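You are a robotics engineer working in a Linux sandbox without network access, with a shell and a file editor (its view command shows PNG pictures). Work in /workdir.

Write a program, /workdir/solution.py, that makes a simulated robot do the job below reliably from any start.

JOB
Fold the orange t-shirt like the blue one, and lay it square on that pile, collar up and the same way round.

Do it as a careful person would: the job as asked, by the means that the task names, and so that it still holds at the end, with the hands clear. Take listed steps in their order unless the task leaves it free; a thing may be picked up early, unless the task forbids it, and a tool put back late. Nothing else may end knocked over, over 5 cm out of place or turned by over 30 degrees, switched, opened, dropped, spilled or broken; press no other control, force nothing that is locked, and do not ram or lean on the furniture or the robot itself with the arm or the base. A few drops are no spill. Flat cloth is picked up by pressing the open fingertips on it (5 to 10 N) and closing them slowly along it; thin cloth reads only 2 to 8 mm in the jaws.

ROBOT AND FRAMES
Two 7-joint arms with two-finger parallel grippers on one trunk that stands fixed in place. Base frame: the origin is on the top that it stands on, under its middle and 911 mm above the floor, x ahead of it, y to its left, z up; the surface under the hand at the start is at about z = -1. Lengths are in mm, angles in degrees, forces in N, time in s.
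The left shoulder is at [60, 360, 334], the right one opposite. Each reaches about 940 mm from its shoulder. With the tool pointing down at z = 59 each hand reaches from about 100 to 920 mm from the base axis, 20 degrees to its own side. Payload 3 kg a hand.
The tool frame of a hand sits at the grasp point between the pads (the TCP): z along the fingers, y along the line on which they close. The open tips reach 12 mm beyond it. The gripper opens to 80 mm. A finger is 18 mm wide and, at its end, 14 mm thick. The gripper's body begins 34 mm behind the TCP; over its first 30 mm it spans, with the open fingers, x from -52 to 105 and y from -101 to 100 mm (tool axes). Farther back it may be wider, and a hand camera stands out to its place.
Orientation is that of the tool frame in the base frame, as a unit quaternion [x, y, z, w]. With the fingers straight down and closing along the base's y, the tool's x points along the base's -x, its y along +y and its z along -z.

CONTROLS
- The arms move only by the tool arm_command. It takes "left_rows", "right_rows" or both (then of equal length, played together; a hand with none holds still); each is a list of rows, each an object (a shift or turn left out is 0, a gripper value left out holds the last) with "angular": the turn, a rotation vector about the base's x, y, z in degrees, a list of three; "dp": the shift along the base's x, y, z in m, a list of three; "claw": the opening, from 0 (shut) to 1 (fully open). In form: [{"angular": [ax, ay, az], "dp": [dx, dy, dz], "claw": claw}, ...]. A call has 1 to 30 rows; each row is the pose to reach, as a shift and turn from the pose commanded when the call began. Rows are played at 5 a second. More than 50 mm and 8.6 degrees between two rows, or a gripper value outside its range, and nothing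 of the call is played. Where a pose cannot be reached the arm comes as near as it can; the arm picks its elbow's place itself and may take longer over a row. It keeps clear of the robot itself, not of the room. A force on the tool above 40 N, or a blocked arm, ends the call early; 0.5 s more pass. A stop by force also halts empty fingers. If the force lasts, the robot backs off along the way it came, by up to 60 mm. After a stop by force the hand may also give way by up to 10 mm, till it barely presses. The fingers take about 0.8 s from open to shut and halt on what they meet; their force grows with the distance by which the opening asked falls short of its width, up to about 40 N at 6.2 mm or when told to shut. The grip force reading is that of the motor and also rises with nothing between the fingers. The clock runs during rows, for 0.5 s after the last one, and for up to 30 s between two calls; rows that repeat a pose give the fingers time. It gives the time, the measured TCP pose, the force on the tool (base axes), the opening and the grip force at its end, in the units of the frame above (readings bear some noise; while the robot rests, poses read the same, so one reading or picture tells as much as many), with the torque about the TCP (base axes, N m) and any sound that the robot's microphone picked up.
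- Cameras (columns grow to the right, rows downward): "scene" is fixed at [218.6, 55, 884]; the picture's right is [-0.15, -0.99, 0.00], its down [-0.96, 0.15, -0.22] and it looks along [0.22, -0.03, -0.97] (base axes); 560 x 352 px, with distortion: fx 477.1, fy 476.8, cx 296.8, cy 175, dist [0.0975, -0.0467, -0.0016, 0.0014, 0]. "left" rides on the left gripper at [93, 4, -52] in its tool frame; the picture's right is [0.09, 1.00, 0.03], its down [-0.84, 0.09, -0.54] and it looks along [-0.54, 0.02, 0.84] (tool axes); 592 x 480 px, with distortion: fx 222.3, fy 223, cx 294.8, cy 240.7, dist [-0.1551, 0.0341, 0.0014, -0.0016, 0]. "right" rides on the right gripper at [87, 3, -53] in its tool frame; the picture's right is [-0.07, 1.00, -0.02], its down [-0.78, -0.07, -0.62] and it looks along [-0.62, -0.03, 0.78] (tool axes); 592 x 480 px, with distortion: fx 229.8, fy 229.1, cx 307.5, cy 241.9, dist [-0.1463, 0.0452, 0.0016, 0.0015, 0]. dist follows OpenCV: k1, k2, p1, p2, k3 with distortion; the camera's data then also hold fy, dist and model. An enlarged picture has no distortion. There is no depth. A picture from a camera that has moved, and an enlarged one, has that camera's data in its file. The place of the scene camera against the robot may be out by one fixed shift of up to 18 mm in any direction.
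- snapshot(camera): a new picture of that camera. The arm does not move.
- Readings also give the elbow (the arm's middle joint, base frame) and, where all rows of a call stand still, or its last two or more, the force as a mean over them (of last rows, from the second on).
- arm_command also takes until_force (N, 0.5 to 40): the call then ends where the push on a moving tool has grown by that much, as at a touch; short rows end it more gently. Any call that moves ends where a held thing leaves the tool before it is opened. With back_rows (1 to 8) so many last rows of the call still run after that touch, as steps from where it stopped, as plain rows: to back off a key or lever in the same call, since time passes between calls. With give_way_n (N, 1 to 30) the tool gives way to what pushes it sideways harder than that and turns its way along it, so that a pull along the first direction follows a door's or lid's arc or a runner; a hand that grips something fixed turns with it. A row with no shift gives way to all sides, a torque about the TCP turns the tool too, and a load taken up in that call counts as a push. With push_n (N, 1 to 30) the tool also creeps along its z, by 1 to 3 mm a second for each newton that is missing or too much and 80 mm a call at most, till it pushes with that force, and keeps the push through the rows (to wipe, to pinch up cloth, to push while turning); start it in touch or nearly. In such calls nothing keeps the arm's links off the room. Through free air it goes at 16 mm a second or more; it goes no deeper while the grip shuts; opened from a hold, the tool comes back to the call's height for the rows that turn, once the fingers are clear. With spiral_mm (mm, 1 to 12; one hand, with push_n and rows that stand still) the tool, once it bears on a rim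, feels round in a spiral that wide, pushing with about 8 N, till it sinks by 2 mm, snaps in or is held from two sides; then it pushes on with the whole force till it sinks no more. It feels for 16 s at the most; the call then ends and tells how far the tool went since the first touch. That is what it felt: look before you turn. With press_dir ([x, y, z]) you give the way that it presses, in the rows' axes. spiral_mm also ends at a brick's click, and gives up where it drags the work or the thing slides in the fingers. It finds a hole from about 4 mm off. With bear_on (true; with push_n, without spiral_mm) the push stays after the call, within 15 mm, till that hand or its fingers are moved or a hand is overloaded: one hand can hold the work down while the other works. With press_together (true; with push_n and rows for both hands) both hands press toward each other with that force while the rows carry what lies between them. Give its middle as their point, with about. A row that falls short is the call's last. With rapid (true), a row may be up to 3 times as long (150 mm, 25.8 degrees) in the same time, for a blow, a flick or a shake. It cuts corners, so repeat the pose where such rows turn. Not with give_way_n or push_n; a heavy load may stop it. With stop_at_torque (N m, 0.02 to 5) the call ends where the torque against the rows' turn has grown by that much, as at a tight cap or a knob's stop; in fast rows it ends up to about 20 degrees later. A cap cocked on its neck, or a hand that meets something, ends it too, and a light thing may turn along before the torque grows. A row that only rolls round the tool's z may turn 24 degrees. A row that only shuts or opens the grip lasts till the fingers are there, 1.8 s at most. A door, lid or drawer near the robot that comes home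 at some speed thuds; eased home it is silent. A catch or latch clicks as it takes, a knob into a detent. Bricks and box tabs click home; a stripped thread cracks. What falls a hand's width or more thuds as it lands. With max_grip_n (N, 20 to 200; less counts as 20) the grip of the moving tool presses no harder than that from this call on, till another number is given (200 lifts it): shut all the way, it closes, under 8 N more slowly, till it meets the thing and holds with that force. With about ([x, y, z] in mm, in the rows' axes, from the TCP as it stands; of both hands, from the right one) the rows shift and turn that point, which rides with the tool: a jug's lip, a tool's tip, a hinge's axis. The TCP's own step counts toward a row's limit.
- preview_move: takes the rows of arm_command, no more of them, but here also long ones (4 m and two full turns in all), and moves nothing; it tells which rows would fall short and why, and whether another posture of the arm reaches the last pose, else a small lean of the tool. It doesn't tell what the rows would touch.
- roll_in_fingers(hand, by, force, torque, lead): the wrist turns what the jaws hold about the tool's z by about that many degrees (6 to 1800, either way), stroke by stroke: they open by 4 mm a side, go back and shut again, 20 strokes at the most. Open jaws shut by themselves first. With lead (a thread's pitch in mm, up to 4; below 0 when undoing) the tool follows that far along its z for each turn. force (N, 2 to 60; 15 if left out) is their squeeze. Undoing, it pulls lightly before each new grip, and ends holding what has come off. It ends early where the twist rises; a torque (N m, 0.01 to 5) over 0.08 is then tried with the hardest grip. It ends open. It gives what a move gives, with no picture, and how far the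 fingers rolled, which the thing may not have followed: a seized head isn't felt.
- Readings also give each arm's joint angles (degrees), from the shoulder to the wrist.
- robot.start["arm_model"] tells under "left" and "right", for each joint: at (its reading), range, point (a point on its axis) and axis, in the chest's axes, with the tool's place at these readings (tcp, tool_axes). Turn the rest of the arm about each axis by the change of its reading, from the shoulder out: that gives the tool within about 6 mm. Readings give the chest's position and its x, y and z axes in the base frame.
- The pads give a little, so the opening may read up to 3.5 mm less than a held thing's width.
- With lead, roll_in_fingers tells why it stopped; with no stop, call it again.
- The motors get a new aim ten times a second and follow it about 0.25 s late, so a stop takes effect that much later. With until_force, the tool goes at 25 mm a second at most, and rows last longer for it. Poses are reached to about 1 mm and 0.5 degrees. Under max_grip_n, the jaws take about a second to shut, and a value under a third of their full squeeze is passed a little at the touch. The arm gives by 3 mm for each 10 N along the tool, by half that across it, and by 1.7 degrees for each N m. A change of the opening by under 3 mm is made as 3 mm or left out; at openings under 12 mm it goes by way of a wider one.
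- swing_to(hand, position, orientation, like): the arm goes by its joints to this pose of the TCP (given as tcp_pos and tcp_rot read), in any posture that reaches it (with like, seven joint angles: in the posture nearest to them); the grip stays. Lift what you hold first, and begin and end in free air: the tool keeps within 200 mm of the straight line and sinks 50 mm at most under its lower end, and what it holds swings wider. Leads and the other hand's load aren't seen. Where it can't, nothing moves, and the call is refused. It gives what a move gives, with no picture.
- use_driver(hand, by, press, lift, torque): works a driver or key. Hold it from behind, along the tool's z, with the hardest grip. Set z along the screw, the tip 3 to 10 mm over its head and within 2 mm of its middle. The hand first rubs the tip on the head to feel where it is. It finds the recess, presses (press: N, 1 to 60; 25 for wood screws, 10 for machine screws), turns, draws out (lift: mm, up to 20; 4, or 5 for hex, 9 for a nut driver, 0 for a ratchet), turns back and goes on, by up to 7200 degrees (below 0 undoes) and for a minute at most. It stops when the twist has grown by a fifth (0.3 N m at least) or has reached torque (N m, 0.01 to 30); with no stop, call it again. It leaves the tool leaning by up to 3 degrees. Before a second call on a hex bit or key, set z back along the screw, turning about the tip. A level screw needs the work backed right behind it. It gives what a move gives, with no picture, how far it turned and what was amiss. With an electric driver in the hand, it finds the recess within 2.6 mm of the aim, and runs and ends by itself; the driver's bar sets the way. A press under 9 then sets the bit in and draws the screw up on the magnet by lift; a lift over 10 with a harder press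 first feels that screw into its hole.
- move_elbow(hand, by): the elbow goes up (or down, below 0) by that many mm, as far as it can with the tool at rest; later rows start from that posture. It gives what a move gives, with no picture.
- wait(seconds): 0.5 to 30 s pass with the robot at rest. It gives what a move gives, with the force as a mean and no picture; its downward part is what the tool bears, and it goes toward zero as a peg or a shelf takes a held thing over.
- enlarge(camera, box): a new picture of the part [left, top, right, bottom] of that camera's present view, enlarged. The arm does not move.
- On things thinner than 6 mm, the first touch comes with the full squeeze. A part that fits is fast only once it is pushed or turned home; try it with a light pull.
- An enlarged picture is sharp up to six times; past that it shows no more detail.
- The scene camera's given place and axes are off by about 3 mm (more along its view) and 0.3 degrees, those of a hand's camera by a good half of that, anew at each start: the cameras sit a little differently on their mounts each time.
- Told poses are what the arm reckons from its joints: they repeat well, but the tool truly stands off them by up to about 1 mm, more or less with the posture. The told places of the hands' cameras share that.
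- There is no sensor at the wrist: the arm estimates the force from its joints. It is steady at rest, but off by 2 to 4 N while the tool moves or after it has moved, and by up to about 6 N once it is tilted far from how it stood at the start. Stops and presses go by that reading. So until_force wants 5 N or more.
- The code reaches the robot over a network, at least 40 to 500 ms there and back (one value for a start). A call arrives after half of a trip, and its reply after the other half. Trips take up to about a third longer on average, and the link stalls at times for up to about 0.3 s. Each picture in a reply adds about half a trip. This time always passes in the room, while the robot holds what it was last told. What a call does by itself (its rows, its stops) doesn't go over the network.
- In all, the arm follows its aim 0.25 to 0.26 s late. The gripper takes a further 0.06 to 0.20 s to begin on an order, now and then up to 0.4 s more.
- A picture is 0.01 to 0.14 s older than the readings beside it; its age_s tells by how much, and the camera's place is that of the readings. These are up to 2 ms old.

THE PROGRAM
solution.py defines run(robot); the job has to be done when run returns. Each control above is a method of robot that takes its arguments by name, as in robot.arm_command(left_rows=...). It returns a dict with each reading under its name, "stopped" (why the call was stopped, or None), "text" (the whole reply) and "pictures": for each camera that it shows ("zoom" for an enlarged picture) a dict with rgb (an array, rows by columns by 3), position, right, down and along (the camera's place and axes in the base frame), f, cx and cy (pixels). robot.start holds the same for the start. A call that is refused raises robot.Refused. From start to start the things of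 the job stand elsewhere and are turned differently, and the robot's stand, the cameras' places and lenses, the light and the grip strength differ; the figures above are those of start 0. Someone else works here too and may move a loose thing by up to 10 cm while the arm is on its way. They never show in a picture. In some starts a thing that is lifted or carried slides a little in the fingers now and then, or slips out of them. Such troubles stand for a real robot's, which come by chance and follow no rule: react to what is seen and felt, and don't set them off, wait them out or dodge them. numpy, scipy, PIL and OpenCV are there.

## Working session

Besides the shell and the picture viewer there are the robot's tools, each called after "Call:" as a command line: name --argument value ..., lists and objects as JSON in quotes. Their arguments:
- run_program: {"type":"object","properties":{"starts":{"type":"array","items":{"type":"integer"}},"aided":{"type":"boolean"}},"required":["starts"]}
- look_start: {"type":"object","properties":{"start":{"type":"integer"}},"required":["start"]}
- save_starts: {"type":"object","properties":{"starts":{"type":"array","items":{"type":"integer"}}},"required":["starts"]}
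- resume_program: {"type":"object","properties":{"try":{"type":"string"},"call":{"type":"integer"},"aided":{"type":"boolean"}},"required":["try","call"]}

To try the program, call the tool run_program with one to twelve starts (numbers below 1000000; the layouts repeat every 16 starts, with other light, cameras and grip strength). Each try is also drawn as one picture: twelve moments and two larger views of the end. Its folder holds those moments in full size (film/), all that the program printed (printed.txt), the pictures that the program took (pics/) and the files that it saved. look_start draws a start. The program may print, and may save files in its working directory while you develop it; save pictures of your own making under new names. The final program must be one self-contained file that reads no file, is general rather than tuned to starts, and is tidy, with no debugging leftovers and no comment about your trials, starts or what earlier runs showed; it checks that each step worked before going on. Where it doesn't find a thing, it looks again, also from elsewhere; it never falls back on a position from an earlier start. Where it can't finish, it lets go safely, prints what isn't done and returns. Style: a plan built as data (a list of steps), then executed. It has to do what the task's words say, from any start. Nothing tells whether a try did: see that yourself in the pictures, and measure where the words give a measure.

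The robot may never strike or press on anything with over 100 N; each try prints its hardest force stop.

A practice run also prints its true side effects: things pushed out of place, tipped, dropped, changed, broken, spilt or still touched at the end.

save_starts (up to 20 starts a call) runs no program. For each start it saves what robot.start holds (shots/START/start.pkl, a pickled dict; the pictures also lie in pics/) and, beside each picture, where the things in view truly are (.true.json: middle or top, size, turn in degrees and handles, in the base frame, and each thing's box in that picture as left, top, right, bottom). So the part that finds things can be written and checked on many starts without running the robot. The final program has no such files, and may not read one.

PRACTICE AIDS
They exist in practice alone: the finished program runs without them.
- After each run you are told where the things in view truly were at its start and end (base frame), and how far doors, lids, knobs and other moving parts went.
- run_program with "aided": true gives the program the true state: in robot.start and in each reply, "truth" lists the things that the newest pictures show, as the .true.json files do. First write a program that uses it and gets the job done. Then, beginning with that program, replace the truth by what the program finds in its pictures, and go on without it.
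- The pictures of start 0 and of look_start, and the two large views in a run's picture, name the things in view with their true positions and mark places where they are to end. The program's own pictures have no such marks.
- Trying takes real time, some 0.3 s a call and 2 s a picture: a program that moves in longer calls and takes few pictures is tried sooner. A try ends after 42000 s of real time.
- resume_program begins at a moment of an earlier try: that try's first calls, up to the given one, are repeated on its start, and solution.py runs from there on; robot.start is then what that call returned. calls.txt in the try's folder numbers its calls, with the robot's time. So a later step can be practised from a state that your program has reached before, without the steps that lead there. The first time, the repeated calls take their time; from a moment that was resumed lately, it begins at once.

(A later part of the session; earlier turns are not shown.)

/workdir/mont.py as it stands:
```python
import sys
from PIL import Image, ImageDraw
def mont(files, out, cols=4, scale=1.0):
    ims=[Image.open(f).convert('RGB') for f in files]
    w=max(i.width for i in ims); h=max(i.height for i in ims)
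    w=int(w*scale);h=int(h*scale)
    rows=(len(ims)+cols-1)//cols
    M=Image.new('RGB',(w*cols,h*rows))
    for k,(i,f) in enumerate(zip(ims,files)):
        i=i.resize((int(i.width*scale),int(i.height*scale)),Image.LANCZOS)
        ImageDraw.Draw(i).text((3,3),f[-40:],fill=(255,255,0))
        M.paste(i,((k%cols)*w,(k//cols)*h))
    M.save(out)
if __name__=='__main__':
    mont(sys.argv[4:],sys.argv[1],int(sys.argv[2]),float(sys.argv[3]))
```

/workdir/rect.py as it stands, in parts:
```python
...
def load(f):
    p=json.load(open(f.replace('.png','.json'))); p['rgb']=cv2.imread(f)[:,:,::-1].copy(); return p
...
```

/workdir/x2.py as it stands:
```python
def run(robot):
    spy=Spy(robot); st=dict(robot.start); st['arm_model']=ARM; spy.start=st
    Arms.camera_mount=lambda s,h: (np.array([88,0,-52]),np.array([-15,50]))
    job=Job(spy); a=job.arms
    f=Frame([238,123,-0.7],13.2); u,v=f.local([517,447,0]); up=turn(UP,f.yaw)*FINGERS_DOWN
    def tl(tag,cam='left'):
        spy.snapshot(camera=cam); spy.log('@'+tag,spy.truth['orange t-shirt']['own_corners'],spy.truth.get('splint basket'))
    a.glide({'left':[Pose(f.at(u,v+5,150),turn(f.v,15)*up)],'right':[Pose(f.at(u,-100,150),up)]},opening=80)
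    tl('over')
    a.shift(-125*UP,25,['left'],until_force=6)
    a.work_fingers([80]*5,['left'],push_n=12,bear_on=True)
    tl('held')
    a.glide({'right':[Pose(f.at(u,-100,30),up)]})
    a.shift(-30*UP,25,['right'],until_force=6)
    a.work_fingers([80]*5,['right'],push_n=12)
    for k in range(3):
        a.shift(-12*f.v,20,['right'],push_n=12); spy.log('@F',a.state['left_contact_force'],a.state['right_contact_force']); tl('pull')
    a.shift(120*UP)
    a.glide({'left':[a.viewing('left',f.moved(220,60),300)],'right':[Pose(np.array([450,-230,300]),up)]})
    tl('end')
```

```bash
cd /workdir && cat src/a_geom.py src/b_vision.py
```

```text
"""Fold a t-shirt that lies face up and lay it on the pile of folded ones.

The shirt stays face up, so every fold goes underneath it.  The hands pinch it
on a fold line, lift that line and trail the cloth back down: first along its
length for the sides, then across its middle, and that last time onto the pile.
Lengths are in mm, angles in degrees, forces in N.
"""
from contextlib import suppress
from dataclasses import dataclass
from typing import Callable

import cv2
import numpy as np
from scipy.spatial.transform import Rotation

HANDS = ("left", "right")
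SIDE = {"left": 1, "right": -1}
UP = np.array([0.0, 0.0, 1.0])
FINGERS_DOWN = Rotation.from_quat([0, 1, 0, 0])
FULL_OPENING = 80
TIP = 12                # from the TCP to the fingertips


class Trouble(Exception):
    """A step did not do what it was meant to."""


class OutOfReach(Trouble):
    """A hand ended short of its place without having met anything."""


# ------------------------------------------------------------------ geometry

def turn(axis, degrees):
    return Rotation.from_rotvec(np.asarray(axis, float) * degrees, degrees=True)


def wrap(degrees):
    return (degrees + 180) % 360 - 180


class Frame:
    """A level frame on a garment: u towards the collar, v to the left, z up."""

    def __init__(self, origin, yaw):
        self.origin = np.array(origin, float)
        self.yaw = float(wrap(yaw))
        self.u = turn(UP, yaw).apply([1, 0, 0])
        self.v = np.cross(UP, self.u)

    def at(self, u, v=0, z=0):
        return self.origin + u * self.u + v * self.v + z * UP

    def moved(self, u=0, v=0, z=0, yaw=0):
        return Frame(self.at(u, v, z), self.yaw + yaw)

    def local(self, points):
        return (np.asarray(points) - self.origin) @ np.array([self.u, self.v]).T


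# -------------------------------------------------------------------- vision

@dataclass(frozen=True)
class Colour:
    hue: float          # the middle of the hues that it may show
    cast: float         # how far light and camera may shift that hue
    spread: float       # how far the hue varies on one garment


ORANGE = Colour(hue=11, cast=16, spread=9)
BLUE = Colour(hue=226, cast=24, spread=12)
ZOOM = 2                # pictures are upsampled for smoother outlines


def rays(picture, pixels):
    """Directions, in the base frame, in which these pixels look."""
    lens = np.array([[picture["f"], 0, picture["cx"]],
                     [0, picture.get("fy", picture["f"]), picture["cy"]],
                     [0, 0, 1]], float)
    flat = cv2.undistortPointsIter(
        np.asarray(pixels, float).reshape(-1, 1, 2), lens,
        np.array(picture.get("dist", [0] * 5), float), None, None,
        (cv2.TERM_CRITERIA_COUNT, 30, 0))[:, 0]
    axes = np.array([picture["right"], picture["down"], picture["along"]], float)
    return np.c_[flat, np.ones(len(flat))] @ axes


class Patch:
    """A region of one colour in a picture, kept as the rays along its rim."""

    def __init__(self, picture, rim):
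        pixels = (rim.reshape(-1, 2) + 0.5) / ZOOM - 0.5
        self.eye = np.array(picture["position"], float)
        self.rays = rays(picture, pixels)
        size = np.array(picture["rgb"].shape[1::-1])
        self.whole = bool((pixels > 1).all() and (pixels < size - 2).all()
                          and (self.rays[:, 2] < -0.1).all())

    def outline(self, z):
        """The rim, supposing that it lies at this height."""
        return self.eye + self.rays * (z - self.eye[2]) / np.minimum(self.rays[:, 2:], -0.05)

    def moments(self, z):
        return cv2.moments(self.outline(z)[:, :2].astype(np.float32).reshape(-1, 1, 2))

    def area(self, z):
        return self.moments(z)["m00"]

    def middle(self, z):
        m = self.moments(z)
        return np.array([m["m10"] / m["m00"], m["m01"] / m["m00"], z])


def disc(radius):
    return cv2.getStructuringElement(cv2.MORPH_ELLIPSE, (2 * radius + 1,) * 2)


def patches(picture, colour):
    """The regions of about this colour, each bounded by its own exact hue."""
    rgb = cv2.GaussianBlur(np.asarray(picture["rgb"], np.float32) / 255, (0, 0), 0.7)
    rgb = cv2.resize(rgb, None, fx=ZOOM, fy=ZOOM, interpolation=cv2.INTER_LINEAR)
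    hue, saturation, value = cv2.split(cv2.cvtColor(rgb, cv2.COLOR_RGB2HSV))
    hue = wrap(hue - colour.hue)
    seeds = ((abs(hue) < colour.cast) & (saturation > 0.2) & (value > 0.1)).astype(np.uint8)
    found = []
    for _ in range(8):
        depth = cv2.distanceTransform(np.pad(seeds, 1), cv2.DIST_L2, 3)[1:-1, 1:-1]
        _, radius, _, centre = cv2.minMaxLoc(depth)
        if radius < 5 * ZOOM:
            break
        core = cv2.circle(np.zeros_like(seeds), centre, int(radius), 1, -1) > 0
        alike = ((abs(hue - np.median(hue[core])) < colour.spread)
                 & (saturation > 0.5 * np.median(saturation[core]))
                 & (value > 0.4 * np.median(value[core]))).astype(np.uint8)
        _, labels = cv2.connectedComponents(cv2.morphologyEx(alike, cv2.MORPH_OPEN, disc(3)))
        label = np.bincount(labels[core]).argmax()
        seeds[core] = 0
        if label:
            region = cv2.dilate((labels == label).astype(np.uint8), disc(3)) & alike
            region = cv2.dilate(region, disc(1))
            rims, _ = cv2.findContours(region, cv2.RETR_EXTERNAL, cv2.CHAIN_APPROX_NONE)
            rim = max(rims, key=cv2.contourArea)
            cv2.drawContours(seeds, [rim], -1, 0, -1)
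            found.append(Patch(picture, rim))
    return found


def height_between(first, second):
    """The height at which two views of one flat thing agree, and the gap left there."""
    low, high = (first.middle(z) - second.middle(z) for z in (0, 50))
    slope = (high - low) / 50
    z = -(low @ slope) / (slope @ slope)
    return z, np.linalg.norm(low + z * slope)


class Shape:
    """A garment's outline in a frame of its own, as a grid of 1 mm cells."""

    def __init__(self, outline, frame):
        self.outline, self.frame = outline, frame
        points = frame.local(outline)
        self.low = np.floor(points.min(0))
        cells = np.round(points - self.low).astype(np.int32)
        grid = np.zeros(cells.max(0) + 1, np.uint8)
        self.grid = cv2.fillPoly(grid, [np.ascontiguousarray(cells[:, ::-1])], 1) > 0
        self.length = points[:, 0].max()
        self.span = np.ptp(points[:, 1])
        self.area = int(self.grid.sum())
        self.centre = frame.moved(u=self.length / 2)

    def cut(self, axis, places):
        index = np.round(np.asarray(places) - self.low[axis]).astype(int)
        lines = (self.grid.T if axis else self.grid).take(index, axis=0, mode="clip")
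        first, last = lines.argmax(-1), lines.shape[-1] - 1 - lines[..., ::-1].argmax(-1)
        return first + self.low[1 - axis], last + self.low[1 - axis]

    def sides(self, u):
        """v of the right and the left edge at these u."""
        return self.cut(0, u)

    def ends(self, v):
        """u of the near and the far edge at these v."""
        return self.cut(1, v)

    def stations(self, start, stop):
        """Evenly spaced u between two shares of the length."""
        return self.low[0] + np.linspace(start, stop, 25) * len(self.grid)

    def width(self, start=0.15, stop=0.85):
        right, left = self.sides(self.stations(start, stop))
        return float(np.median(left - right))

    def squared(self, start, stop):
        """With u along the side edges of that stretch, from the middle of the near edge."""
        shape = self
        for _ in range(2):
            u = shape.stations(start, stop)
            middle = np.mean(shape.sides(u), axis=0)
            slope = np.median((middle[12:] - middle[:13]) / (u[12:] - u[:13]))
            shape = Shape(shape.outline, shape.frame.moved(
                v=np.median(middle - slope * u), yaw=np.degrees(np.arctan(slope))))
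        near = np.median(shape.ends(np.linspace(-0.35, 0.35, 25) * shape.width(start, stop))[0])
        return Shape(shape.outline, shape.frame.moved(u=near))

    def reversed(self):
        return Shape(self.outline, self.frame.moved(yaw=180))

    def notch(self):
        """How deep the far edge dips in its middle, as a neck does."""
        far = self.ends(np.linspace(-0.42, 0.42, 45) * self.width())[1]
        return (far[:15].max() + far[30:].max()) / 2 - np.median(far[19:26])

    def symmetry(self):
        """The share of the outline's area that its mirror image covers."""
        right, left = self.sides(self.stations(0.02, 0.98))
        return 2 * np.minimum(-right, left).clip(0).sum() / (left - right).sum()


def boxed(outline):
    """The outline in the frame of its tightest rectangle, u along the longer side."""
    (x, y), (a, b), angle = cv2.minAreaRect(outline[:, :2].astype(np.float32))
    return Shape(outline, Frame([x, y, outline[0, 2]], angle if a > b else angle + 90))


def as_open_shirt(patch, z):
    """The patch as a spread t-shirt, or None if it is not one."""
    if not patch.whole or not 6e4 < patch.area(z) < 3.5e5:
        return None
    outline, middle = patch.outline(z), patch.middle(z)
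    trials = [Shape(outline[::3], Frame(middle, yaw)) for yaw in range(0, 360, 3)]
    sleeved = [s for s in trials if s.width(0.65, 0.85) > 1.15 * s.width(0.05, 0.5)
               and s.width(0.03, 0.1) > 0.85 * s.width(0.05, 0.5)]
    if not sleeved:
        return None
    shirt = Shape(outline, max(sleeved, key=Shape.symmetry).frame).squared(0.05, 0.5)
    return shirt if shirt.symmetry() > 0.94 and shirt.notch() > 4 else None


def as_folded_shirt(patch, z):
    """The patch as a folded t-shirt with u towards its collar, or None if it is not one."""
    if not patch.whole or not 1.5e4 < patch.area(z) < 9e4:
        return None
    box = boxed(patch.outline(z))
    if box.grid.mean() < 0.8:
        return None
    return max(box, box.reversed(), key=Shape.notch).squared(0.15, 0.8)


def as_packet(patch, z):
    """The patch as a finished packet, whose print may run over its edge, or None."""
    if not patch.whole or not 1.5e4 < patch.area(z) < 6e4:
        return None
    outline = patch.outline(z)
    hull = cv2.convexHull(outline[:, :2].astype(np.float32), returnPoints=False)[:, 0]
    box = boxed(outline[hull])
    return box if patch.area(z) > 0.7 * box.area else None


@dataclass(frozen=True)
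class Thing:
    name: str
    colour: Colour
    recognise: Callable
    hand: str           # whose camera is sent to it
    radius: float       # how much that camera has to take in

    def sightings(self, picture, z):
        found = [(patch, self.recognise(patch, z)) for patch in patches(picture, self.colour)]
        return [(patch, shape) for patch, shape in found if shape][:1]


SHIRT = Thing("the spread orange t-shirt", ORANGE, as_open_shirt, "left", 300)
STRIP = Thing("the orange t-shirt with its sides folded", ORANGE, as_folded_shirt, "left", 280)
PACKET = Thing("the folded orange t-shirt", ORANGE, as_packet, "right", 175)
PILE = Thing("the folded blue t-shirt", BLUE, as_folded_shirt, "right", 175)


def relocated(shape, pictures, colour):
    """The same shape where it lies now, going by whatever parts of its rim show."""
    cell, search = 2, 130
    frame = shape.centre
    model = frame.local(shape.outline)
    inner = int(np.linalg.norm(model, axis=1).max() / cell) + 6
    outer = inner + search // cell

    def drawn(outlines, half):
        rim, body = np.zeros((2, 2 * half + 1, 2 * half + 1), np.float32)
        for points in outlines:
            cells = [np.round(points / cell + half).astype(np.int32)]
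            cv2.polylines(rim, cells, True, 1)
            cv2.fillPoly(body, cells, 1)
        return cv2.GaussianBlur(rim, (0, 0), 1.5), body

    z = frame.origin[2]
    seen = [frame.local(patch.outline(z)) for picture in pictures
            for patch in patches(picture, colour)
            if 0.15 < patch.area(z) / shape.area < 1.5
            and np.linalg.norm(frame.local(patch.middle(z))) < outer * cell]
    rim, body = drawn(seen, outer)
    best = (0, None)
    for yaw in range(-30, 31):
        model_rim, model_body = drawn([Frame([0, 0, 0], -yaw).local(np.c_[model, 0 * model[:, 0]])], inner)
        on_rim = cv2.matchTemplate(rim, model_rim, cv2.TM_CCORR) / (model_rim ** 2).sum()
        inside = cv2.matchTemplate(body, model_body, cv2.TM_CCORR) / model_body.sum()
        _, score, _, place = cv2.minMaxLoc(on_rim + inside)
        if score > best[0]:
            best = (score, frame.moved(*(np.array(place) * cell - search), yaw=yaw))
    score, found = best
    if score < 0.5:
        return None
    outline = found.origin + model @ np.array([found.u, found.v])
    return Shape(outline, found.moved(u=-shape.length / 2))


def displacement(before, after):
    return float(np.linalg.norm(before.outline - after.outline, axis=1).max())
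```

```bash
cd /workdir && cat src/c_arms.py
```

```text
# ---------------------------------------------------------------------- arms

@dataclass(frozen=True)
class Pose:
    position: np.ndarray
    rotation: Rotation

    def towards(self, other, share):
        swing = (other.rotation * self.rotation.inv()).as_rotvec()
        return Pose(self.position + share * (other.position - self.position),
                    Rotation.from_rotvec(share * swing) * self.rotation)

    def shifted(self, shift):
        return Pose(self.position + shift, self.rotation)


class Arms:
    """Both arms, moved along paths of poses in the base frame."""

    ROWS_PER_SECOND = 5
    ROWS_PER_CALL = 30
    TURN_SPEED = 40
    WRIST_RANGE = (235, 700)    # from the shoulder, with the elbow clear of its stops
    NEAR_ENOUGH = 12
    VIEW_HEIGHTS = (360, 660)

    def __init__(self, robot):
        self.robot = robot
        self.state = robot.start
        self.mount = {hand: self.camera_mount(hand) for hand in HANDS}

    def pose(self, hand):
        return Pose(np.array(self.state[f"{hand}_tcp_pos"], float),
                    Rotation.from_quat(self.state[f"{hand}_tcp_rot"]))

    def opening(self, hand):
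        return self.state[f"{hand}_grip_width"]

    def picture(self, camera):
        return self.robot.snapshot(camera=camera)["pictures"][camera]

    def camera_mount(self, hand):
        """The camera's place on the tool, and the angles between which it sees past the fingers."""
        picture = self.robot.start["pictures"].get(hand) or self.picture(hand)
        tool = self.pose(hand)
        offset = tool.rotation.inv().apply(picture["position"] - tool.position)
        top = tool.rotation.inv().apply(rays(picture, [picture["cx"], 8])[0])
        return offset, np.degrees([np.arctan2(-top[0], top[2]),
                                   np.arctan2(offset[0] - TIP, TIP - offset[2])])

    def viewing(self, hand, frame, radius):
        """The pose in which the hand's camera sees this far round the frame's origin."""
        offset, angles = self.mount[hand]
        height = np.clip(radius / np.tan(np.radians(np.ptp(angles) / 2)), *self.VIEW_HEIGHTS)
        rotation = turn(UP, frame.yaw) * turn([0, 1, 0], angles.mean()) * FINGERS_DOWN
        return Pose(frame.at(0, 0, height) - rotation.apply(offset), rotation)

    def strain(self, hand, pose):
        """How far this pose would put the wrist outside its easy range."""
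        model = self.robot.start["arm_model"][hand]
        shoulder = np.add(self.state["chest position"], model["point"][0])
        wrist = np.array(model["tool_axes"]) @ np.subtract(model["point"][4], model["tcp"])
        way = pose.rotation.inv().apply(shoulder - pose.position)
        distance = np.hypot(np.hypot(*way[:2]) - np.hypot(*wrist[:2]), way[2] - wrist[2])
        return max(self.WRIST_RANGE[0] - distance, distance - self.WRIST_RANGE[1], 0)

    def eased(self, hand, pose, axis, most=35):
        """The pose, leaned about the axis by no more than the arm needs to reach it."""
        leans = sorted(range(-most, most + 1), key=abs)
        return min((Pose(pose.position, turn(axis, lean) * pose.rotation) for lean in leans),
                   key=lambda leaned: self.strain(hand, leaned))

    def rows(self, paths, openings=None):
        rows = {}
        for hand, path in paths.items():
            start = self.pose(hand)
            rows[f"{hand}_rows"] = [
                {"dp": ((pose.position - start.position) / 1000).tolist(),
                 "angular": (pose.rotation * start.rotation.inv()).as_rotvec(degrees=True).tolist(),
                 **({} if openings is None else {"claw": float(openings[i]) / FULL_OPENING})}
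                for i, pose in enumerate(path)]
        return rows

    def command(self, paths, openings=None, **options):
        """Play one call.  Tells whether the touch that was asked for ended it."""
        try:
            self.state = self.robot.arm_command(**self.rows(paths, openings), **options)
        except self.robot.Refused as refusal:
            raise Trouble(f"the robot refused a move ({refusal})") from refusal
        stopped = self.state["stopped"]
        if stopped and "until_force" not in options:
            raise Trouble(stopped)
        for hand, path in paths.items():
            gap = np.linalg.norm(self.pose(hand).position - path[-1].position)
            if gap > self.NEAR_ENOUGH and not options:
                raise OutOfReach(f"the {hand} hand ended {gap:.0f} mm short of its place")
        return bool(stopped)

    def sampled(self, ways, speed):
        """Rows through the hands' waypoints, in step, with a gentle start and end."""
        ways = {hand: [self.pose(hand), *way] for hand, way in ways.items()}
        legs = np.max([[max(np.linalg.norm(b.position - a.position) / speed,
                            np.degrees((b.rotation * a.rotation.inv()).magnitude()) / self.TURN_SPEED,
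                            1e-6) for a, b in zip(way, way[1:])] for way in ways.values()], axis=0)
        count = int(np.ceil(legs.sum() * self.ROWS_PER_SECOND)) + 2
        pace = np.minimum(np.arange(1, count + 1), np.arange(count, 0, -1)).clip(max=3)
        places = np.interp(pace.cumsum() / pace.sum() * legs.sum(),
                           np.r_[0, legs.cumsum()], np.arange(len(legs) + 1))
        index = np.minimum(places.astype(int), len(legs) - 1)
        return {hand: [way[i].towards(way[i + 1], place - i) for i, place in zip(index, places)]
                for hand, way in ways.items()}

    def glide(self, ways, speed=230, opening=None, **options):
        paths = self.sampled(ways, speed)
        count = len(next(iter(paths.values())))
        for first in range(0, count, self.ROWS_PER_CALL):
            part = {hand: path[first:first + self.ROWS_PER_CALL] for hand, path in paths.items()}
            if self.command(part, None if opening is None else [opening] * count, **options):
                return True
        return False

    def shift(self, by, speed=120, hands=HANDS, **options):
        return self.glide({hand: [self.pose(hand).shifted(by)] for hand in hands}, speed, **options)

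    def work_fingers(self, openings, hands=HANDS, **options):
        self.command({hand: [self.pose(hand)] * len(openings) for hand in hands}, openings, **options)

    def rub_fingers(self, start, end):
        """Move both hands' fingers from one opening to another while their tips press down."""
        self.work_fingers([start] * 5 + list(np.linspace(start, end, 6)), push_n=8.5)

    def pinch(self, opening, thickness):
        """Pinch up the cloth under both hands.  A pinch that is too thin is smoothed out again."""
        self.shift(-35 * UP, speed=25, until_force=6)
        self.rub_fingers(opening, 0)
        if min(self.opening(hand) for hand in HANDS) < thickness:
            self.rub_fingers(0, opening)
            raise Trouble("a hand caught too little cloth")
```

```bash
cd /workdir && cat src/d_job.py
```

```text
# ----------------------------------------------------------------------- job

ONE_FOLD = 1.5          # the jaws read at least this with cloth in them
ALL_LAYERS = 6          # and this with the folded-under sides as well
MOVED = 22              # a thing that lies this far from where it was seen has been moved
TOLERANCE = 25          # between the edges of the packet and those of the pile
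BENCH = {"left": Frame([460, 190, 0], 0), "right": Frame([400, -230, 0], 0)}
SEARCH_VIEWS = [(0, 0), (70, 0), (-50, 60), (30, -110), (120, 90), (0, 200), (0, -200)]
CLOSE_VIEWS = [(0, 0), (30, -70), (-30, 70), (-60, -20), (60, 30)]
STEREO_VIEWS = [(0, 95), (0, -75), (45, 130), (-45, -20), (-50, 60), (50, -110)]
V = dict(narrow=13, line=6, inset=18, du=0, dv=0)


class Job:
    """The steps of the job, and what has been found out on the way."""

    def __init__(self, robot):
        self.arms = Arms(robot)
        self.table = 0.0
        self.shirt = self.pile = self.strip = None
        self.bed = None         # where the strip is laid
        self.thickness = ALL_LAYERS

    # Looking

    def look(self, places, views=CLOSE_VIEWS, count=1):
        """Go from view to view over these places, until each thing was seen so many times."""
        seen = {thing: [] for thing in places}
        for u, v in views:
            with suppress(OutOfReach):
                self.arms.glide({thing.hand: [self.arms.viewing(thing.hand, place.moved(u, v), thing.radius)]
                                 for thing, place in places.items()}, opening=FULL_OPENING)
            for thing, place in places.items():
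                if len(seen[thing]) < count:
                    seen[thing] += thing.sightings(self.arms.picture(thing.hand), place.origin[2])
            missing = [thing.name for thing in places if len(seen[thing]) < count]
            if not missing:
                return seen
        raise Trouble(f"could not make out {' and '.join(missing)}")

    def search(self):
        """Find both shirts roughly, from high over the bench."""
        found = {SHIRT: [], PILE: []}
        for u, v in SEARCH_VIEWS:
            with suppress(OutOfReach):
                self.arms.glide({hand: [self.arms.viewing(hand, BENCH[hand].moved(u, v), 360)]
                                 for hand in HANDS}, opening=FULL_OPENING)
            for picture in [self.arms.picture(hand) for hand in HANDS]:
                for thing, z in ((SHIRT, self.table), (PILE, self.table + 35)):
                    found[thing] += thing.sightings(picture, z)
            missing = [thing.name for thing in found if not found[thing]]
            if not missing:
                self.shirt, self.pile = found[SHIRT][0][1], found[PILE][-1][1]
                return
        raise Trouble(f"could not find {' and '.join(missing)}")

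    def measure(self):
        """Two views of each shirt give its height, and with that its true size and place."""
        seen = self.look({SHIRT: self.shirt.centre.moved(v=30), PILE: self.pile.centre}, STEREO_VIEWS, 2)
        shapes = {}
        for thing, ((first, _), (second, _)) in seen.items():
            z, gap = height_between(first, second)
            shapes[thing] = thing.recognise(second, z)
            if gap > 8 or not shapes[thing]:
                raise Trouble(f"two views of {thing.name} disagree")
        self.shirt, self.pile = shapes[SHIRT], shapes[PILE]
        self.table = self.shirt.frame.origin[2] - 4

    def whereabouts(self, shape, thing):
        """The shape as the hands see it now: itself, unless it has been moved."""
        now = relocated(shape, [self.arms.picture(hand) for hand in HANDS], thing.colour)
        if not now:
            raise Trouble(f"{thing.name} is no longer in sight")
        self.moved = displacement(shape, now)
        return now if displacement(shape, now) > MOVED else shape

    def confirm(self, shape, thing):
        if self.whereabouts(shape, thing) is not shape:
            raise Trouble(f"{thing.name} has been moved")

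    def on_table(self, frame):
        return Frame([*frame.origin[:2], self.table], frame.yaw)

    def carry(self, ways, speed):
        """Glide with the cloth, and make sure that both hands still have it."""
        self.arms.glide(ways, speed)
        for hand in HANDS:
            if self.arms.opening(hand) < ONE_FOLD:
                raise Trouble(f"the cloth slipped out of the {hand} hand")

    # Folding the sides

    @property
    def half_width(self):
        """Of the strip.  Its folds spread while it hangs, so it starts narrower than the pile."""
        return (self.pile.width() - V['narrow']) / 2

    @property
    def pinch_line(self):
        """v of the pinch for the right fold, which rolls outwards when it is put down."""
        return V['line'] - self.half_width

    def lengthwise(self, frame, points, stretch=0):
        """Ways through (v, z, lean): the left hand at the shoulder, the right one at the hem."""
        frame = self.on_table(frame)
        along = {"left": self.shirt.ends(self.pinch_line)[1] - 18 + stretch, "right": 15 - stretch}
        upright = turn(UP, frame.yaw) * FINGERS_DOWN
        return {hand: [self.arms.eased(hand, Pose(frame.at(along[hand], v, z), turn(frame.u, lean) * upright),
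                                       frame.u) for v, z, lean in points] for hand in HANDS}

    def pinch_side(self):
        frame, line = self.shirt.frame, self.pinch_line
        self.arms.glide(self.lengthwise(frame, [(line, 170, 0)]), opening=40)
        self.confirm(self.shirt, SHIRT)
        self.arms.glide(self.lengthwise(frame, [(line, 32, 0)]))
        self.arms.pinch(40, ONE_FOLD)
        self.table = np.mean([self.arms.pose(hand).position[2] for hand in HANDS]) - TIP - 3

    def choose_bed(self):
        """A place within the shirt's own footprint, off the pile and not too far left for the right arm."""
        frame = self.shirt.frame
        least = max(frame.local(self.pile.outline)[:, 1].max() + 205, -70)
        hem, collar = max(min(110 - frame.origin[1], 20), least), max(10, least)
        return frame.moved(v=hem, yaw=np.degrees((collar - hem) / self.shirt.length))

    def fold_sides(self):
        """Trail the left side down, turn back over it, and lay the front on the right side."""
        self.bed = self.choose_bed()
        edge, line = self.half_width, self.pinch_line
        front = edge - line - 4
        body = self.shirt.width(0.05, 0.5) / 2 - line - 6
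        sleeve = self.shirt.span / 2 - line - 6
        legs = [(self.shirt.frame, 170, [(line, 40, 0), (line, 190, 0)]),
                (self.bed, 170, [(edge - 280, sleeve + 30, 0)]),
                (self.bed, 110, [(edge - 250, sleeve, 0), (edge - 110, body + 10, 0),
                                 (edge + 5, body - 40, 0), (edge - 5, front + 11, 0)]),
                (self.bed, 90, [(edge - 40, front - 6, 0), (edge - 73, 90, -6), (edge - front + 12, 28, -12)])]
        for frame, speed, points in legs:
            self.carry(self.lengthwise(frame, points, stretch=4), speed)
        self.arms.work_fingers([30])
        self.arms.shift(100 * UP)
        self.arms.glide({"left": [self.arms.pose("left").shifted(120 * self.bed.v + 150 * UP)],
                         "right": [self.arms.pose("right").shifted(50 * self.bed.u - 80 * self.bed.v + 150 * UP)]})

    def measure_strip(self):
        place = self.on_table(self.bed).moved(u=self.shirt.length / 2, z=8)
        seen = self.look({STRIP: place, PILE: self.pile.centre.moved(v=-30)})
        strip, self.pile = seen[STRIP][0][1], seen[PILE][0][1]
        if abs(wrap(strip.frame.yaw - self.bed.yaw)) > 90:
            strip = strip.reversed().squared(0.15, 0.8)
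        if abs(strip.width() - 2 * self.half_width) > 40 or abs(strip.length - self.shirt.length) > 40:
            raise Trouble(f"the sides came out badly folded ({strip.width():.0f} by {strip.length:.0f} mm)")
        self.strip = strip

    # Folding in half

    @property
    def crease(self):
        return self.on_table(self.strip.centre).moved(u=1)

    @property
    def hanging(self):
        """How far the halves hang below the hands."""
        return self.strip.length / 2 - 23

    def crosswise(self, frame, points, stretch=0):
        """Ways through (u, z, lean): one hand at each side of the strip, their cameras outwards.

        The left hand leans away from the right one, which keeps the wrists apart.
        """
        across = self.strip.width(0.4, 0.6) / 2 - V['inset'] + stretch
        upright = {"left": turn(frame.u, -20) * turn(UP, frame.yaw - 90) * FINGERS_DOWN,
                   "right": turn(UP, frame.yaw + 90) * FINGERS_DOWN}
        return {hand: [Pose(frame.at(u, SIDE[hand] * across + 2, z), turn(frame.v, lean) * upright[hand])
                       for u, z, lean in points] for hand in HANDS}

    def aloft(self, frame, points, stretch=0):
        """Like crosswise through (u, z), with each hand leaning as its arm needs."""
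        ways = self.crosswise(frame, [(u, z, 0) for u, z in points], stretch)
        return {hand: [self.arms.eased(hand, pose, frame.v) for pose in ways[hand]] for hand in HANDS}

    def pinch_middle(self):
        self.arms.glide(self.aloft(self.crease, [(0, 220)], stretch=50))
        self.confirm(self.strip, STRIP)
        self.arms.glide(self.crosswise(self.crease, [(0, 70, 0), (0, 30, 0)]))
        thickness, self.thickness = self.thickness, ONE_FOLD     # a second pinch settles for less
        self.arms.pinch(FULL_OPENING, thickness)

    @property
    def pile_top(self):
        return self.pile.frame.moved(v=-3 + V['dv'], z=5)

    def bring_to_pile(self):
        self.carry(self.aloft(self.crease, [(0, 60), (0, self.hanging + 90)], stretch=2), 125)
        for _ in range(3):
            self.carry(self.aloft(self.pile_top, [(self.pile.length + 45, self.hanging + 50)], stretch=2), 150)
            before, self.pile = self.pile, self.whereabouts(self.pile, PILE)
            if self.pile is before:
                return
        raise Trouble("the pile does not stay in one place")

    def release_point(self):
        """(u, z, lean) from which the fold falls on the pile's near edge.

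        Close to the robot the hands have to lean, and then stay higher to clear the cloth.
        """
        for lean in range(0, 41, 2):
            z = max(35, 22 + 100 * np.sin(np.radians(lean)) - 34 * np.cos(np.radians(lean)))
            point = (23 + V['du'] + 0.3 * z + 0.45 * lean, z, lean)
            ways = self.crosswise(self.pile_top, [point])
            if not any(self.arms.strain(hand, ways[hand][0]) for hand in HANDS):
                break
        return point

    def lay(self):
        """Hang the ends over the pile's far edge, and draw the fold to its near edge."""
        top, length = self.pile_top, self.pile.length
        u, z, lean = self.release_point()
        first = self.aloft(top, [(length + 45, self.hanging - 18), (length - 10, self.hanging - 33)], stretch=2)
        last = self.crosswise(top, [(120, 105, 0.6 * lean), (u + 35, z + 22, 0.85 * lean), (u, z, lean)], stretch=2)
        self.carry({hand: first[hand] + last[hand] for hand in HANDS}, 75)

    def release(self):
        top = self.pile_top
        self.arms.work_fingers([28])
        self.arms.shift(self.arms.pose("right").rotation.apply([0, 0, -60]))
        with suppress(OutOfReach):
            self.arms.glide({"left": [self.arms.pose("left").shifted(80 * top.u + 150 * top.v + 100 * UP),
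                                      Pose(BENCH["left"].at(0, 30, 320), turn(UP, -45) * FINGERS_DOWN)],
                             "right": [self.arms.pose("right").shifted(80 * top.u + 100 * UP),
                                       self.patting(150, 0, 170)]}, opening=FULL_OPENING)

    def patting(self, u, v, z):
        top = self.pile_top
        return self.arms.eased("right", Pose(top.at(u, v, z), turn(UP, top.yaw) * FINGERS_DOWN), top.v, 38)

    def pat(self):
        """Settle the fold with the open fingertips."""
        for v in (22, -22):
            low = self.patting(30, v, 20)
            high = low.shifted(8 * self.pile_top.u + 40 * UP)
            with suppress(OutOfReach):
                self.arms.glide({"right": [high]}, opening=FULL_OPENING)
                self.arms.glide({"right": [low]}, 25, until_force=6)
                self.arms.glide({"right": [high]}, 100)
        self.arms.glide({"right": [self.patting(150, 0, 170)]})

    def inspect(self):
        packet = self.look({PACKET: self.pile.centre.moved(z=20)})[PACKET][0][1]
        laid, below = (self.pile.frame.local(shape.outline) for shape in (packet, self.pile))
        off = np.abs([laid.min(0) - below.min(0), laid.max(0) - below.max(0)]).max()
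        self.packet = packet
        if off > TOLERANCE:
            raise Trouble(f"an edge of the folded t-shirt lies {off:.0f} mm from the pile's")

    def let_go(self):
        """Lower whatever is held, open the hands and take them clear."""
        arms = self.arms
        holding = [hand for hand in HANDS if ONE_FOLD <= arms.opening(hand) < 20]
        if holding:
            drop = min(arms.pose(hand).position[2] for hand in HANDS) - self.pile_top.origin[2] - 60
            if drop > 0:
                with suppress(Trouble):
                    arms.shift(-drop * UP, speed=80)
        with suppress(Trouble):
            arms.work_fingers([FULL_OPENING])
        with suppress(Trouble):
            rise = self.table + 200 - min(arms.pose(hand).position[2] for hand in HANDS)
            arms.shift(max(rise, 0) * UP)


# ---------------------------------------------------------------------- plan

@dataclass(frozen=True)
class Step:
    aim: str
    action: Callable
    retry_from: Callable = None     # the step to go back to after trouble, if that can help


PLAN = [
    Step("find the orange t-shirt and the pile", Job.search),
    Step("measure both", Job.measure, retry_from=Job.search),
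    Step("pinch the t-shirt at shoulder and hem", Job.pinch_side, retry_from=Job.search),
    Step("fold its sides under", Job.fold_sides, retry_from=Job.search),
    Step("check the side folds", Job.measure_strip),
    Step("pinch it across its middle", Job.pinch_middle, retry_from=Job.measure_strip),
    Step("bring it to the pile", Job.bring_to_pile, retry_from=Job.measure_strip),
    Step("lay it on the pile, folded in half", Job.lay),
    Step("let go of it", Job.release),
    Step("pat the fold flat", Job.pat),
    Step("check that it lies square on the pile", Job.inspect),
]
RETRIES = 4


def run(robot):
    job = Job(robot)
    actions = [step.action for step in PLAN]
    index = retries = 0
    while index < len(PLAN):
        step = PLAN[index]
        try:
            step.action(job)
            index += 1
        except Trouble as trouble:
            print(f"Could not {step.aim}: {trouble}.")
            job.let_go()
            retries += 1
            if not step.retry_from or retries > RETRIES:
                print("Not done: " + "; ".join(step.aim for step in PLAN[index:]) + ".")
                return
            index = actions.index(step.retry_from)
    print("The orange t-shirt lies folded on the pile.")
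```

```bash
cd /workdir && cat > mkres.sh <<'E'
# usage: mkres.sh run startid script
python3 - <<P > _emb.py
import pickle
p=pickle.load(open('runs/$1/pile.pkl','rb'))
print('PK=',{k:(v.tolist() if hasattr(v,'tolist') else v) for k,v in p.items() if k!='spic'})
print('ARM=',pickle.load(open('shots/$2/start.pkl','rb'))['arm_model'])
P
cat src/a_geom.py src/b_vision.py src/c_arms.py src/d_job.py ids.py vars.py src/dev.py src/res.py _emb.py $3 > solution.py; python3 -c "import solution"
E
sh mkres.sh 018_start125 11 x2.py; cat runs/018_start123/calls.txt | head -20; cat runs/018_start123/log.txt | cut -c1-220 | head -30; python3 layouts.py | head -60
```

```text
1 2.6 s arm_command
2 2.6 s snapshot
3 2.8 s snapshot
4 5.6 s arm_command
5 5.7 s snapshot
6 6.0 s snapshot
7 7.8 s arm_command
8 7.9 s snapshot
9 8.2 s snapshot
10 11.2 s arm_command
11 11.3 s snapshot
12 11.4 s snapshot
13 13.9 s arm_command
14 15.8 s arm_command
15 18.8 s arm_command
16 21.0 s arm_command
17 23.4 s arm_command
18 27.8 s arm_command
19 30.8 s arm_command
20 32.6 s arm_command
 #1 t=2.6 L [529 195 500] fz=-1.0 w=79.9 g=0.1 q=[0, 1, 17, 91, 5, 105, 18] R [ 467 -226  547] fz=-0.2 w=79.9 g=0.0 q=[15, -7, 0, 93, 6, 115, 17]
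 #4 t=5.6 L [488 318 403] fz=-0.6 w=79.9 g=0.1 q=[-7, -12, 9, 119, 7, 90, 14] R [ 383 -133  311] fz=2.1 w=79.9 g=0.1 q=[21, -14, 9, 135, 13, 78, 24]
 #7 t=7.8 L [526 152 403] fz=0.5 w=79.9 g=0.1 q=[2, 1, 18, 105, 10, 89, 32] R [ 382 -304  311] fz=0.7 w=79.9 g=0.1 q=[11, -24, -3, 144, 2, 81, 8]
@measure table 0.0 pile [211, -234, 41] W 176.0 L 212
 #10 t=11.2 L [656 144 170] fz=0.7 w=40.0 g=0.1 q=[7, 26, 14, 108, -9, 46, 39] R [264  52 170] fz=1.1 w=40.0 g=0.1 q=[33, 1, 31, 145, -1, 34, 52]
 #13 t=13.9 L [656 144  32] fz=0.0 w=40.0 g=0.1 q=[8, 42, 12, 106, -14, 33, 42] R [264  52  32] fz=0.9 w=40.0 g=0.2 q=[42, 25, 17, 142, -26, 16, 70]
 #14 t=15.8 L [656 144  15] fz=1.1 w=40.0 g=0.1 q=[9, 44, 11, 105, -15, 32, 42] R [264  52  15] fz=3.1 w=40.0 g=0.0 q=[44, 28, 14, 141, -28, 14, 72] stopped in row 7 (right hand): the force on the tool changed by as much
 #15 t=18.8 L [657 143  14] fz=8.8 w=2.9 g=44.6 q=[9, 44, 11, 105, -15, 32, 43] R [264  53  14] fz=8.6 w=3.2 g=37.1 q=[44, 28, 14, 141, -28, 14, 71]
@pinch_side moved 0 table -0.7 [2.9, 3.2]
 #16 t=21.0 L [658 144 185] fz=-0.2 w=2.9 g=44.6 q=[6, 26, 15, 107, -8, 49, 38] R [259  50 186] fz=0.1 w=3.2 g=37.8 q=[32, -2, 32, 145, 2, 37, 50]
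 #17 t=23.4 L [696  35 358] fz=-1.9 w=2.9 g=44.8 q=[16, 32, 16, 71, -9, 78, 47] R [299 -78 359] fz=-0.2 w=3.2 g=37.0 q=[31, -34, 16, 147, 10, 67, 25]
 #18 t=27.8 L [619 300 164] fz=0.8 w=2.9 g=44.7 q=[-3, 16, 9, 125, -4, 39, 25] R [224 186 163] fz=1.7 w=3.2 g=37.1 q=[41, 21, 33, 122, -17, 42, 69]
 #19 t=30.8 L [652 182  46] fz=2.7 w=2.9 g=45.3 q=[-1, 38, 16, 115, -1, 24, 28] R [260  72  44] fz=2.2 w=3.2 g=37.0 q=[43, 26, 21, 134, -31, 33, 75] stops so far: 1, the hardest at 40 N stopped in row 13 (left hand): the
@FAIL fold_sides Trouble('stopped in row 13 (left hand): the force on the tool passed its limit at 40 N (the readings are from after the stop); the commanded pose is now the measured one')
Traceback (most recent call last):
  File "solution.py", line 827, in g
    try: f(job)
         ~^^^^^
  File "solution.py", line 597, in fold_sides
    self.carry(self.lengthwise(frame, points, stretch=4), speed)
    ~~~~~~~~~~^^^^^^^^^^^^^^^^^^^^^^^^^^^^^^^^^^^^^^^^^^^^^^^^^^
  File "solution.py", line 544, in carry
    self.arms.glide(ways, speed)
    ~~~~~~~~~~~~~~~^^^^^^^^^^^^^
  File "solution.py", line 436, in glide
    if self.command(part, None if opening is None else [opening] * count, **options):
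       ~~~~~~~~~~~~^^^^^^^^^^^^^^^^^^^^^^^^^^^^^^^^^^^^^^^^^^^^^^^^^^^^^^^^^^^^^^^^^
  File "solution.py", line 410, in command
    raise Trouble(stopped)
<run_path>.Trouble: stopped in row 13 (left hand): the force on the tool passed its limit at 40 N (the readings are from after the stop); the commanded pose is now the measured one
0 hem [192.  49.] -12 pile [ 214. -313.] -28 nearest [ 106. -285.] dist [80, 108, 144, 180, 214, 242] old 195 Lfar [735, 725, 672]
1 hem [304. 182.] -13 pile [ 273. -241.] -11 nearest [ 255. -317.] dist [158, 189, 224, 260, 294, 321] old 267 Lfar [641, 630, 582]
2 hem [306. 132.] 12 pile [ 215. -221.] 26 nearest [   2. -188.] dist [154, 188, 225, 263, 297, 326] old 287 Lfar [410, 393, 378]
3 hem [265. 204.] 14 pile [ 347. -236.] 13 nearest [ 167. -355.] dist [260, 294, 332, 370, 405, 433] old 392 Lfar [577, 565, 531]
5 hem [220. 165.] -11 pile [ 241. -283.] 13 nearest [ 249. -268.] dist [153, 185, 221, 258, 293, 321] old 287 Lfar [533, 521, 495]
6 hem [204. 192.] 3 pile [ 277. -184.] 2 nearest [ 252. -286.] dist [195, 227, 262, 298, 332, 360] old 304 Lfar [546, 533, 490]
7 hem [299.  80.] 5 pile [ 254. -212.] -9 nearest [ -62. -222.] dist [152, 181, 215, 249, 282, 309] old 253 Lfar [598, 587, 540]
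8 hem [226. 188.] 19 pile [ 317. -183.] 10 nearest [ -32. -313.] dist [242, 276, 313, 350, 385, 413] old 363 Lfar [536, 524, 485]
9 hem [288. 177.] -4 pile [ 221. -180.] -24 nearest [ -28. -297.] dist [116, 135, 160, 188, 216, 240] old 177 Lfar [619, 607, 552]
10 hem [230. 218.] -13 pile [ 270. -215.] 12 nearest [ 273. -245.] dist [190, 224, 262, 299, 334, 362] old 316 Lfar [513, 500, 466]
11 hem [238. 123.] 13 pile [ 212. -231.] -2 nearest [ -97. -274.] dist [114, 144, 180, 217, 250, 279] old 227 Lfar [552, 539, 500]
12 hem [232. 125.] 4 pile [ 188. -221.] 10 nearest [ 116. -228.] dist [112, 143, 179, 216, 250, 278] old 230 Lfar [470, 455, 426]Traceback (most recent call last):
  File "/workdir/layouts.py", line 17, in <module>
    s,p=frames(n)
        ~~~~~~^^^
  File "/workdir/layouts.py", line 8, in frames
    T=L[n]; o=T['orange t-shirt']; c=np.array(o['own_corners']); hem=(c[0]+c[1])/2; k=np.array(o['neck'])
              ~^^^^^^^^^^^^^^^^^^
KeyError: 'orange t-shirt'
```

View /workdir/m1.png

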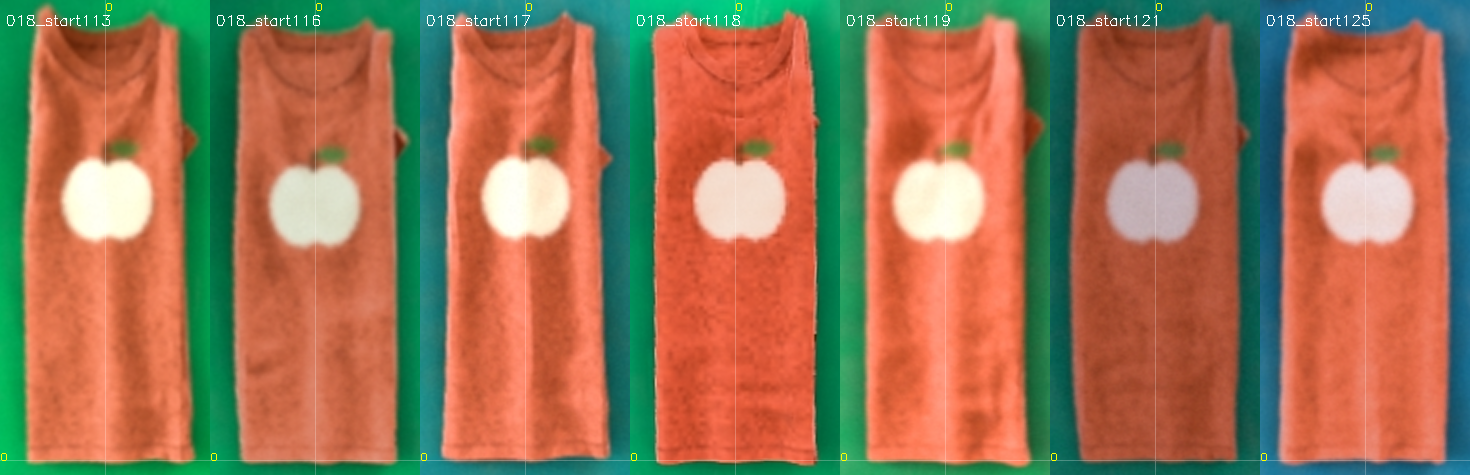

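Call:
resume_program --try "018_start123" --call 9 --aided true

```text
start 123: the program ran to its end; ended at 34 s after 17 calls; force stops 0; side effects: none; picture: runs/020_start123/film.png
truly, at the start (base frame, mm): orange t-shirt middle [463.0, 176.0, 2.0], its own corners (two of the hem, then the upper outer ends) [[200.0, 285.0, 1.0], [275.0, -39.0, 2.0], [632.0, -44.0, 2.0], [517.0, 447.0, 7.0]], the middle of its top edge [660.0, 222.0, 1.0], 100% lying open; cider vinegar bottle middle [900.0, 16.0, 106.0], turned -67.0 degrees; splint basket middle [605.0, 577.0, 42.0], turned -80.0 degrees; folded blue t-shirt middle [320.0, -235.0, 37.0]
truly, at the end (base frame, mm): orange t-shirt middle [476.0, 161.0, 2.0], its own corners (two of the hem, then the upper outer ends) [[224.0, 282.0, 1.0], [283.0, -45.0, 1.0], [637.0, -61.0, 1.0], [526.0, 428.0, 7.0]], the middle of its top edge [666.0, 200.0, 1.0], 100% lying open; folded blue t-shirt middle [320.0, -235.0, 37.0]; folded yellow t-shirt middle [314.0, -241.0, 17.0]; linen board middle [318.0, -239.0, 3.0], turned -92.0 degrees
truly, parts that move: peninsula drawer slides from 0 (shut) to 382 (open) mm: 59 at the start, 59 to 59 on the way, 59 at the end
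```

```bash
cd /workdir && cut -c1-420 runs/020_start123/log.txt; ls runs/020_start123/pics; python3 mont.py m1.png 3 0.9 $(ls runs/020_start123/pics/*_left.png | tail -6)
```

```text
 #1 t=11.4 L [516 452 149] fz=0.8 w=79.9 g=0.1 q=[-13, 10, 2, 133, 0, 52, 2] R [598 105 150] fz=0.1 w=79.9 g=0.0 q=[34, 40, 8, 87, -6, 53, 31]
@over [[200.0, 285.0, 1.0], [275.0, -39.0, 2.0], [632.0, -44.0, 2.0], [517.0, 447.0, 7.0]] {'name': 'splint basket', 'centre': [605.0, 577.0, 42.0], 'size': [218.0, 288.0, 85.0], 'yaw': -80.0, 'tilt': 0, 'foot_top_z': [-1.0, 84.0]}
 #3 t=16.5 L [517 452  55] fz=0.3 w=79.9 g=0.0 q=[-15, 23, 4, 132, -2, 40, 3] R [597 105 150] fz=0.2 w=79.9 g=0.1 q=[34, 40, 8, 87, -6, 53, 31] stopped in row 22 (left hand): the force on the tool changed by as much as was asked; the commanded pose now lies on the row's line, as far along as the tool got
 #4 t=18.1 L [517 452  55] fz=12.8 w=79.9 g=0.1 q=[-15, 23, 4, 133, -2, 39, 3] R [597 105 150] fz=0.2 w=79.9 g=0.0 q=[34, 40, 8, 87, -6, 53, 31]
@held [[200.0, 285.0, 1.0], [275.0, -39.0, 2.0], [632.0, -44.0, 2.0], [517.0, 447.0, 7.0]] {'name': 'splint basket', 'centre': [605.0, 578.0, 42.0], 'size': [218.0, 288.0, 85.0], 'yaw': -80.0, 'tilt': 0, 'foot_top_z': [-1.0, 84.0]}
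 #6 t=19.8 L [517 452  55] fz=13.1 w=79.9 g=0.1 q=[-15, 23, 4, 133, -2, 39, 3] R [598 105  30] fz=1.9 w=79.9 g=0.0 q=[35, 53, 7, 85, -8, 43, 32]
 #7 t=21.6 L [517 452  55] fz=12.4 w=79.9 g=0.0 q=[-15, 23, 4, 133, -2, 39, 3] R [598 104  15] fz=3.9 w=79.9 g=0.0 q=[36, 54, 6, 84, -8, 42, 32] stopped in row 6 (right hand): the force on the tool changed by as much as was asked; the commanded pose now lies on the row's line, as far along as the tool got
 #8 t=23.2 L [517 452  55] fz=12.5 w=79.9 g=0.0 q=[-15, 23, 4, 133, -2, 39, 3] R [598 105  14] fz=12.3 w=79.9 g=0.1 q=[36, 55, 6, 84, -8, 42, 32]
 #9 t=25.0 L [517 452  55] fz=12.5 w=79.9 g=0.0 q=[-15, 23, 4, 133, -2, 39, 3] R [601  96  14] fz=11.1 w=79.9 g=0.1 q=[35, 54, 6, 85, -8, 41, 31]
@F [-0.8, 0.8, 12.5] [-0.8, 2.0, 11.1]
@pull [[207.0, 285.0, 1.0], [277.0, -39.0, 1.0], [634.0, -52.0, 1.0], [517.0, 446.0, 7.0]] {'name': 'splint basket', 'centre': [605.0, 578.0, 42.0], 'size': [218.0, 288.0, 85.0], 'yaw': -80.0, 'tilt': 0, 'foot_top_z': [-1.0, 84.0]}
 #11 t=26.9 L [517 452  55] fz=12.5 w=79.9 g=0.0 q=[-15, 23, 4, 133, -2, 39, 3] R [603  85  14] fz=12.4 w=79.9 g=0.0 q=[34, 53, 6, 87, -8, 40, 30]
@F [-0.9, 0.8, 12.5] [-1.0, 3.2, 12.4]
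@pull [[214.0, 284.0, 1.0], [278.0, -40.0, 1.0], [635.0, -60.0, 1.0], [516.0, 445.0, 7.0]] {'name': 'splint basket', 'centre': [605.0, 578.0, 42.0], 'size': [218.0, 288.0, 85.0], 'yaw': -80.0, 'tilt': 0, 'foot_top_z': [-1.0, 84.0]}
 #13 t=28.7 L [517 452  55] fz=12.5 w=79.9 g=0.2 q=[-15, 23, 4, 133, -2, 39, 3] R [606  74  14] fz=12.0 w=79.9 g=0.0 q=[33, 52, 6, 88, -8, 39, 30]
@F [-0.7, 0.6, 12.5] [-0.1, 4.7, 12.0]
@pull [[222.0, 282.0, 1.0], [281.0, -41.0, 1.0], [637.0, -68.0, 2.0], [516.0, 444.0, 7.0]] {'name': 'splint basket', 'centre': [605.0, 578.0, 42.0], 'size': [218.0, 288.0, 85.0], 'yaw': -80.0, 'tilt': 0, 'foot_top_z': [-1.0, 84.0]}
 #15 t=30.8 L [514 452 170] fz=-0.1 w=79.9 g=0.0 q=[-16, 8, 4, 133, 0, 55, 2] R [606  69 128] fz=0.4 w=79.9 g=0.0 q=[32, 39, 8, 92, -6, 49, 29]
 #16 t=33.6 L [505 247 394] fz=0.1 w=79.9 g=0.1 q=[-4, -8, 14, 116, 9, 88, 22] R [ 449 -230  299] fz=1.0 w=79.9 g=0.0 q=[17, -22, 2, 147, 1, 55, 5]
@end [[224.0, 282.0, 1.0], [283.0, -45.0, 1.0], [637.0, -61.0, 1.0], [526.0, 428.0, 7.0]] {'name': 'splint basket', 'centre': [607.0, 565.0, 42.0], 'size': [218.0, 288.0, 85.0], 'yaw': -77.0, 'tilt': 0, 'foot_top_z': [-1.0, 84.0]}
012_right.json
012_right.png
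014_left.json
014_left.png
018_left.json
018_left.png
024_left.json
024_left.png
027_left.json
027_left.png
029_left.json
029_left.png
033_left.json
033_left.png
```

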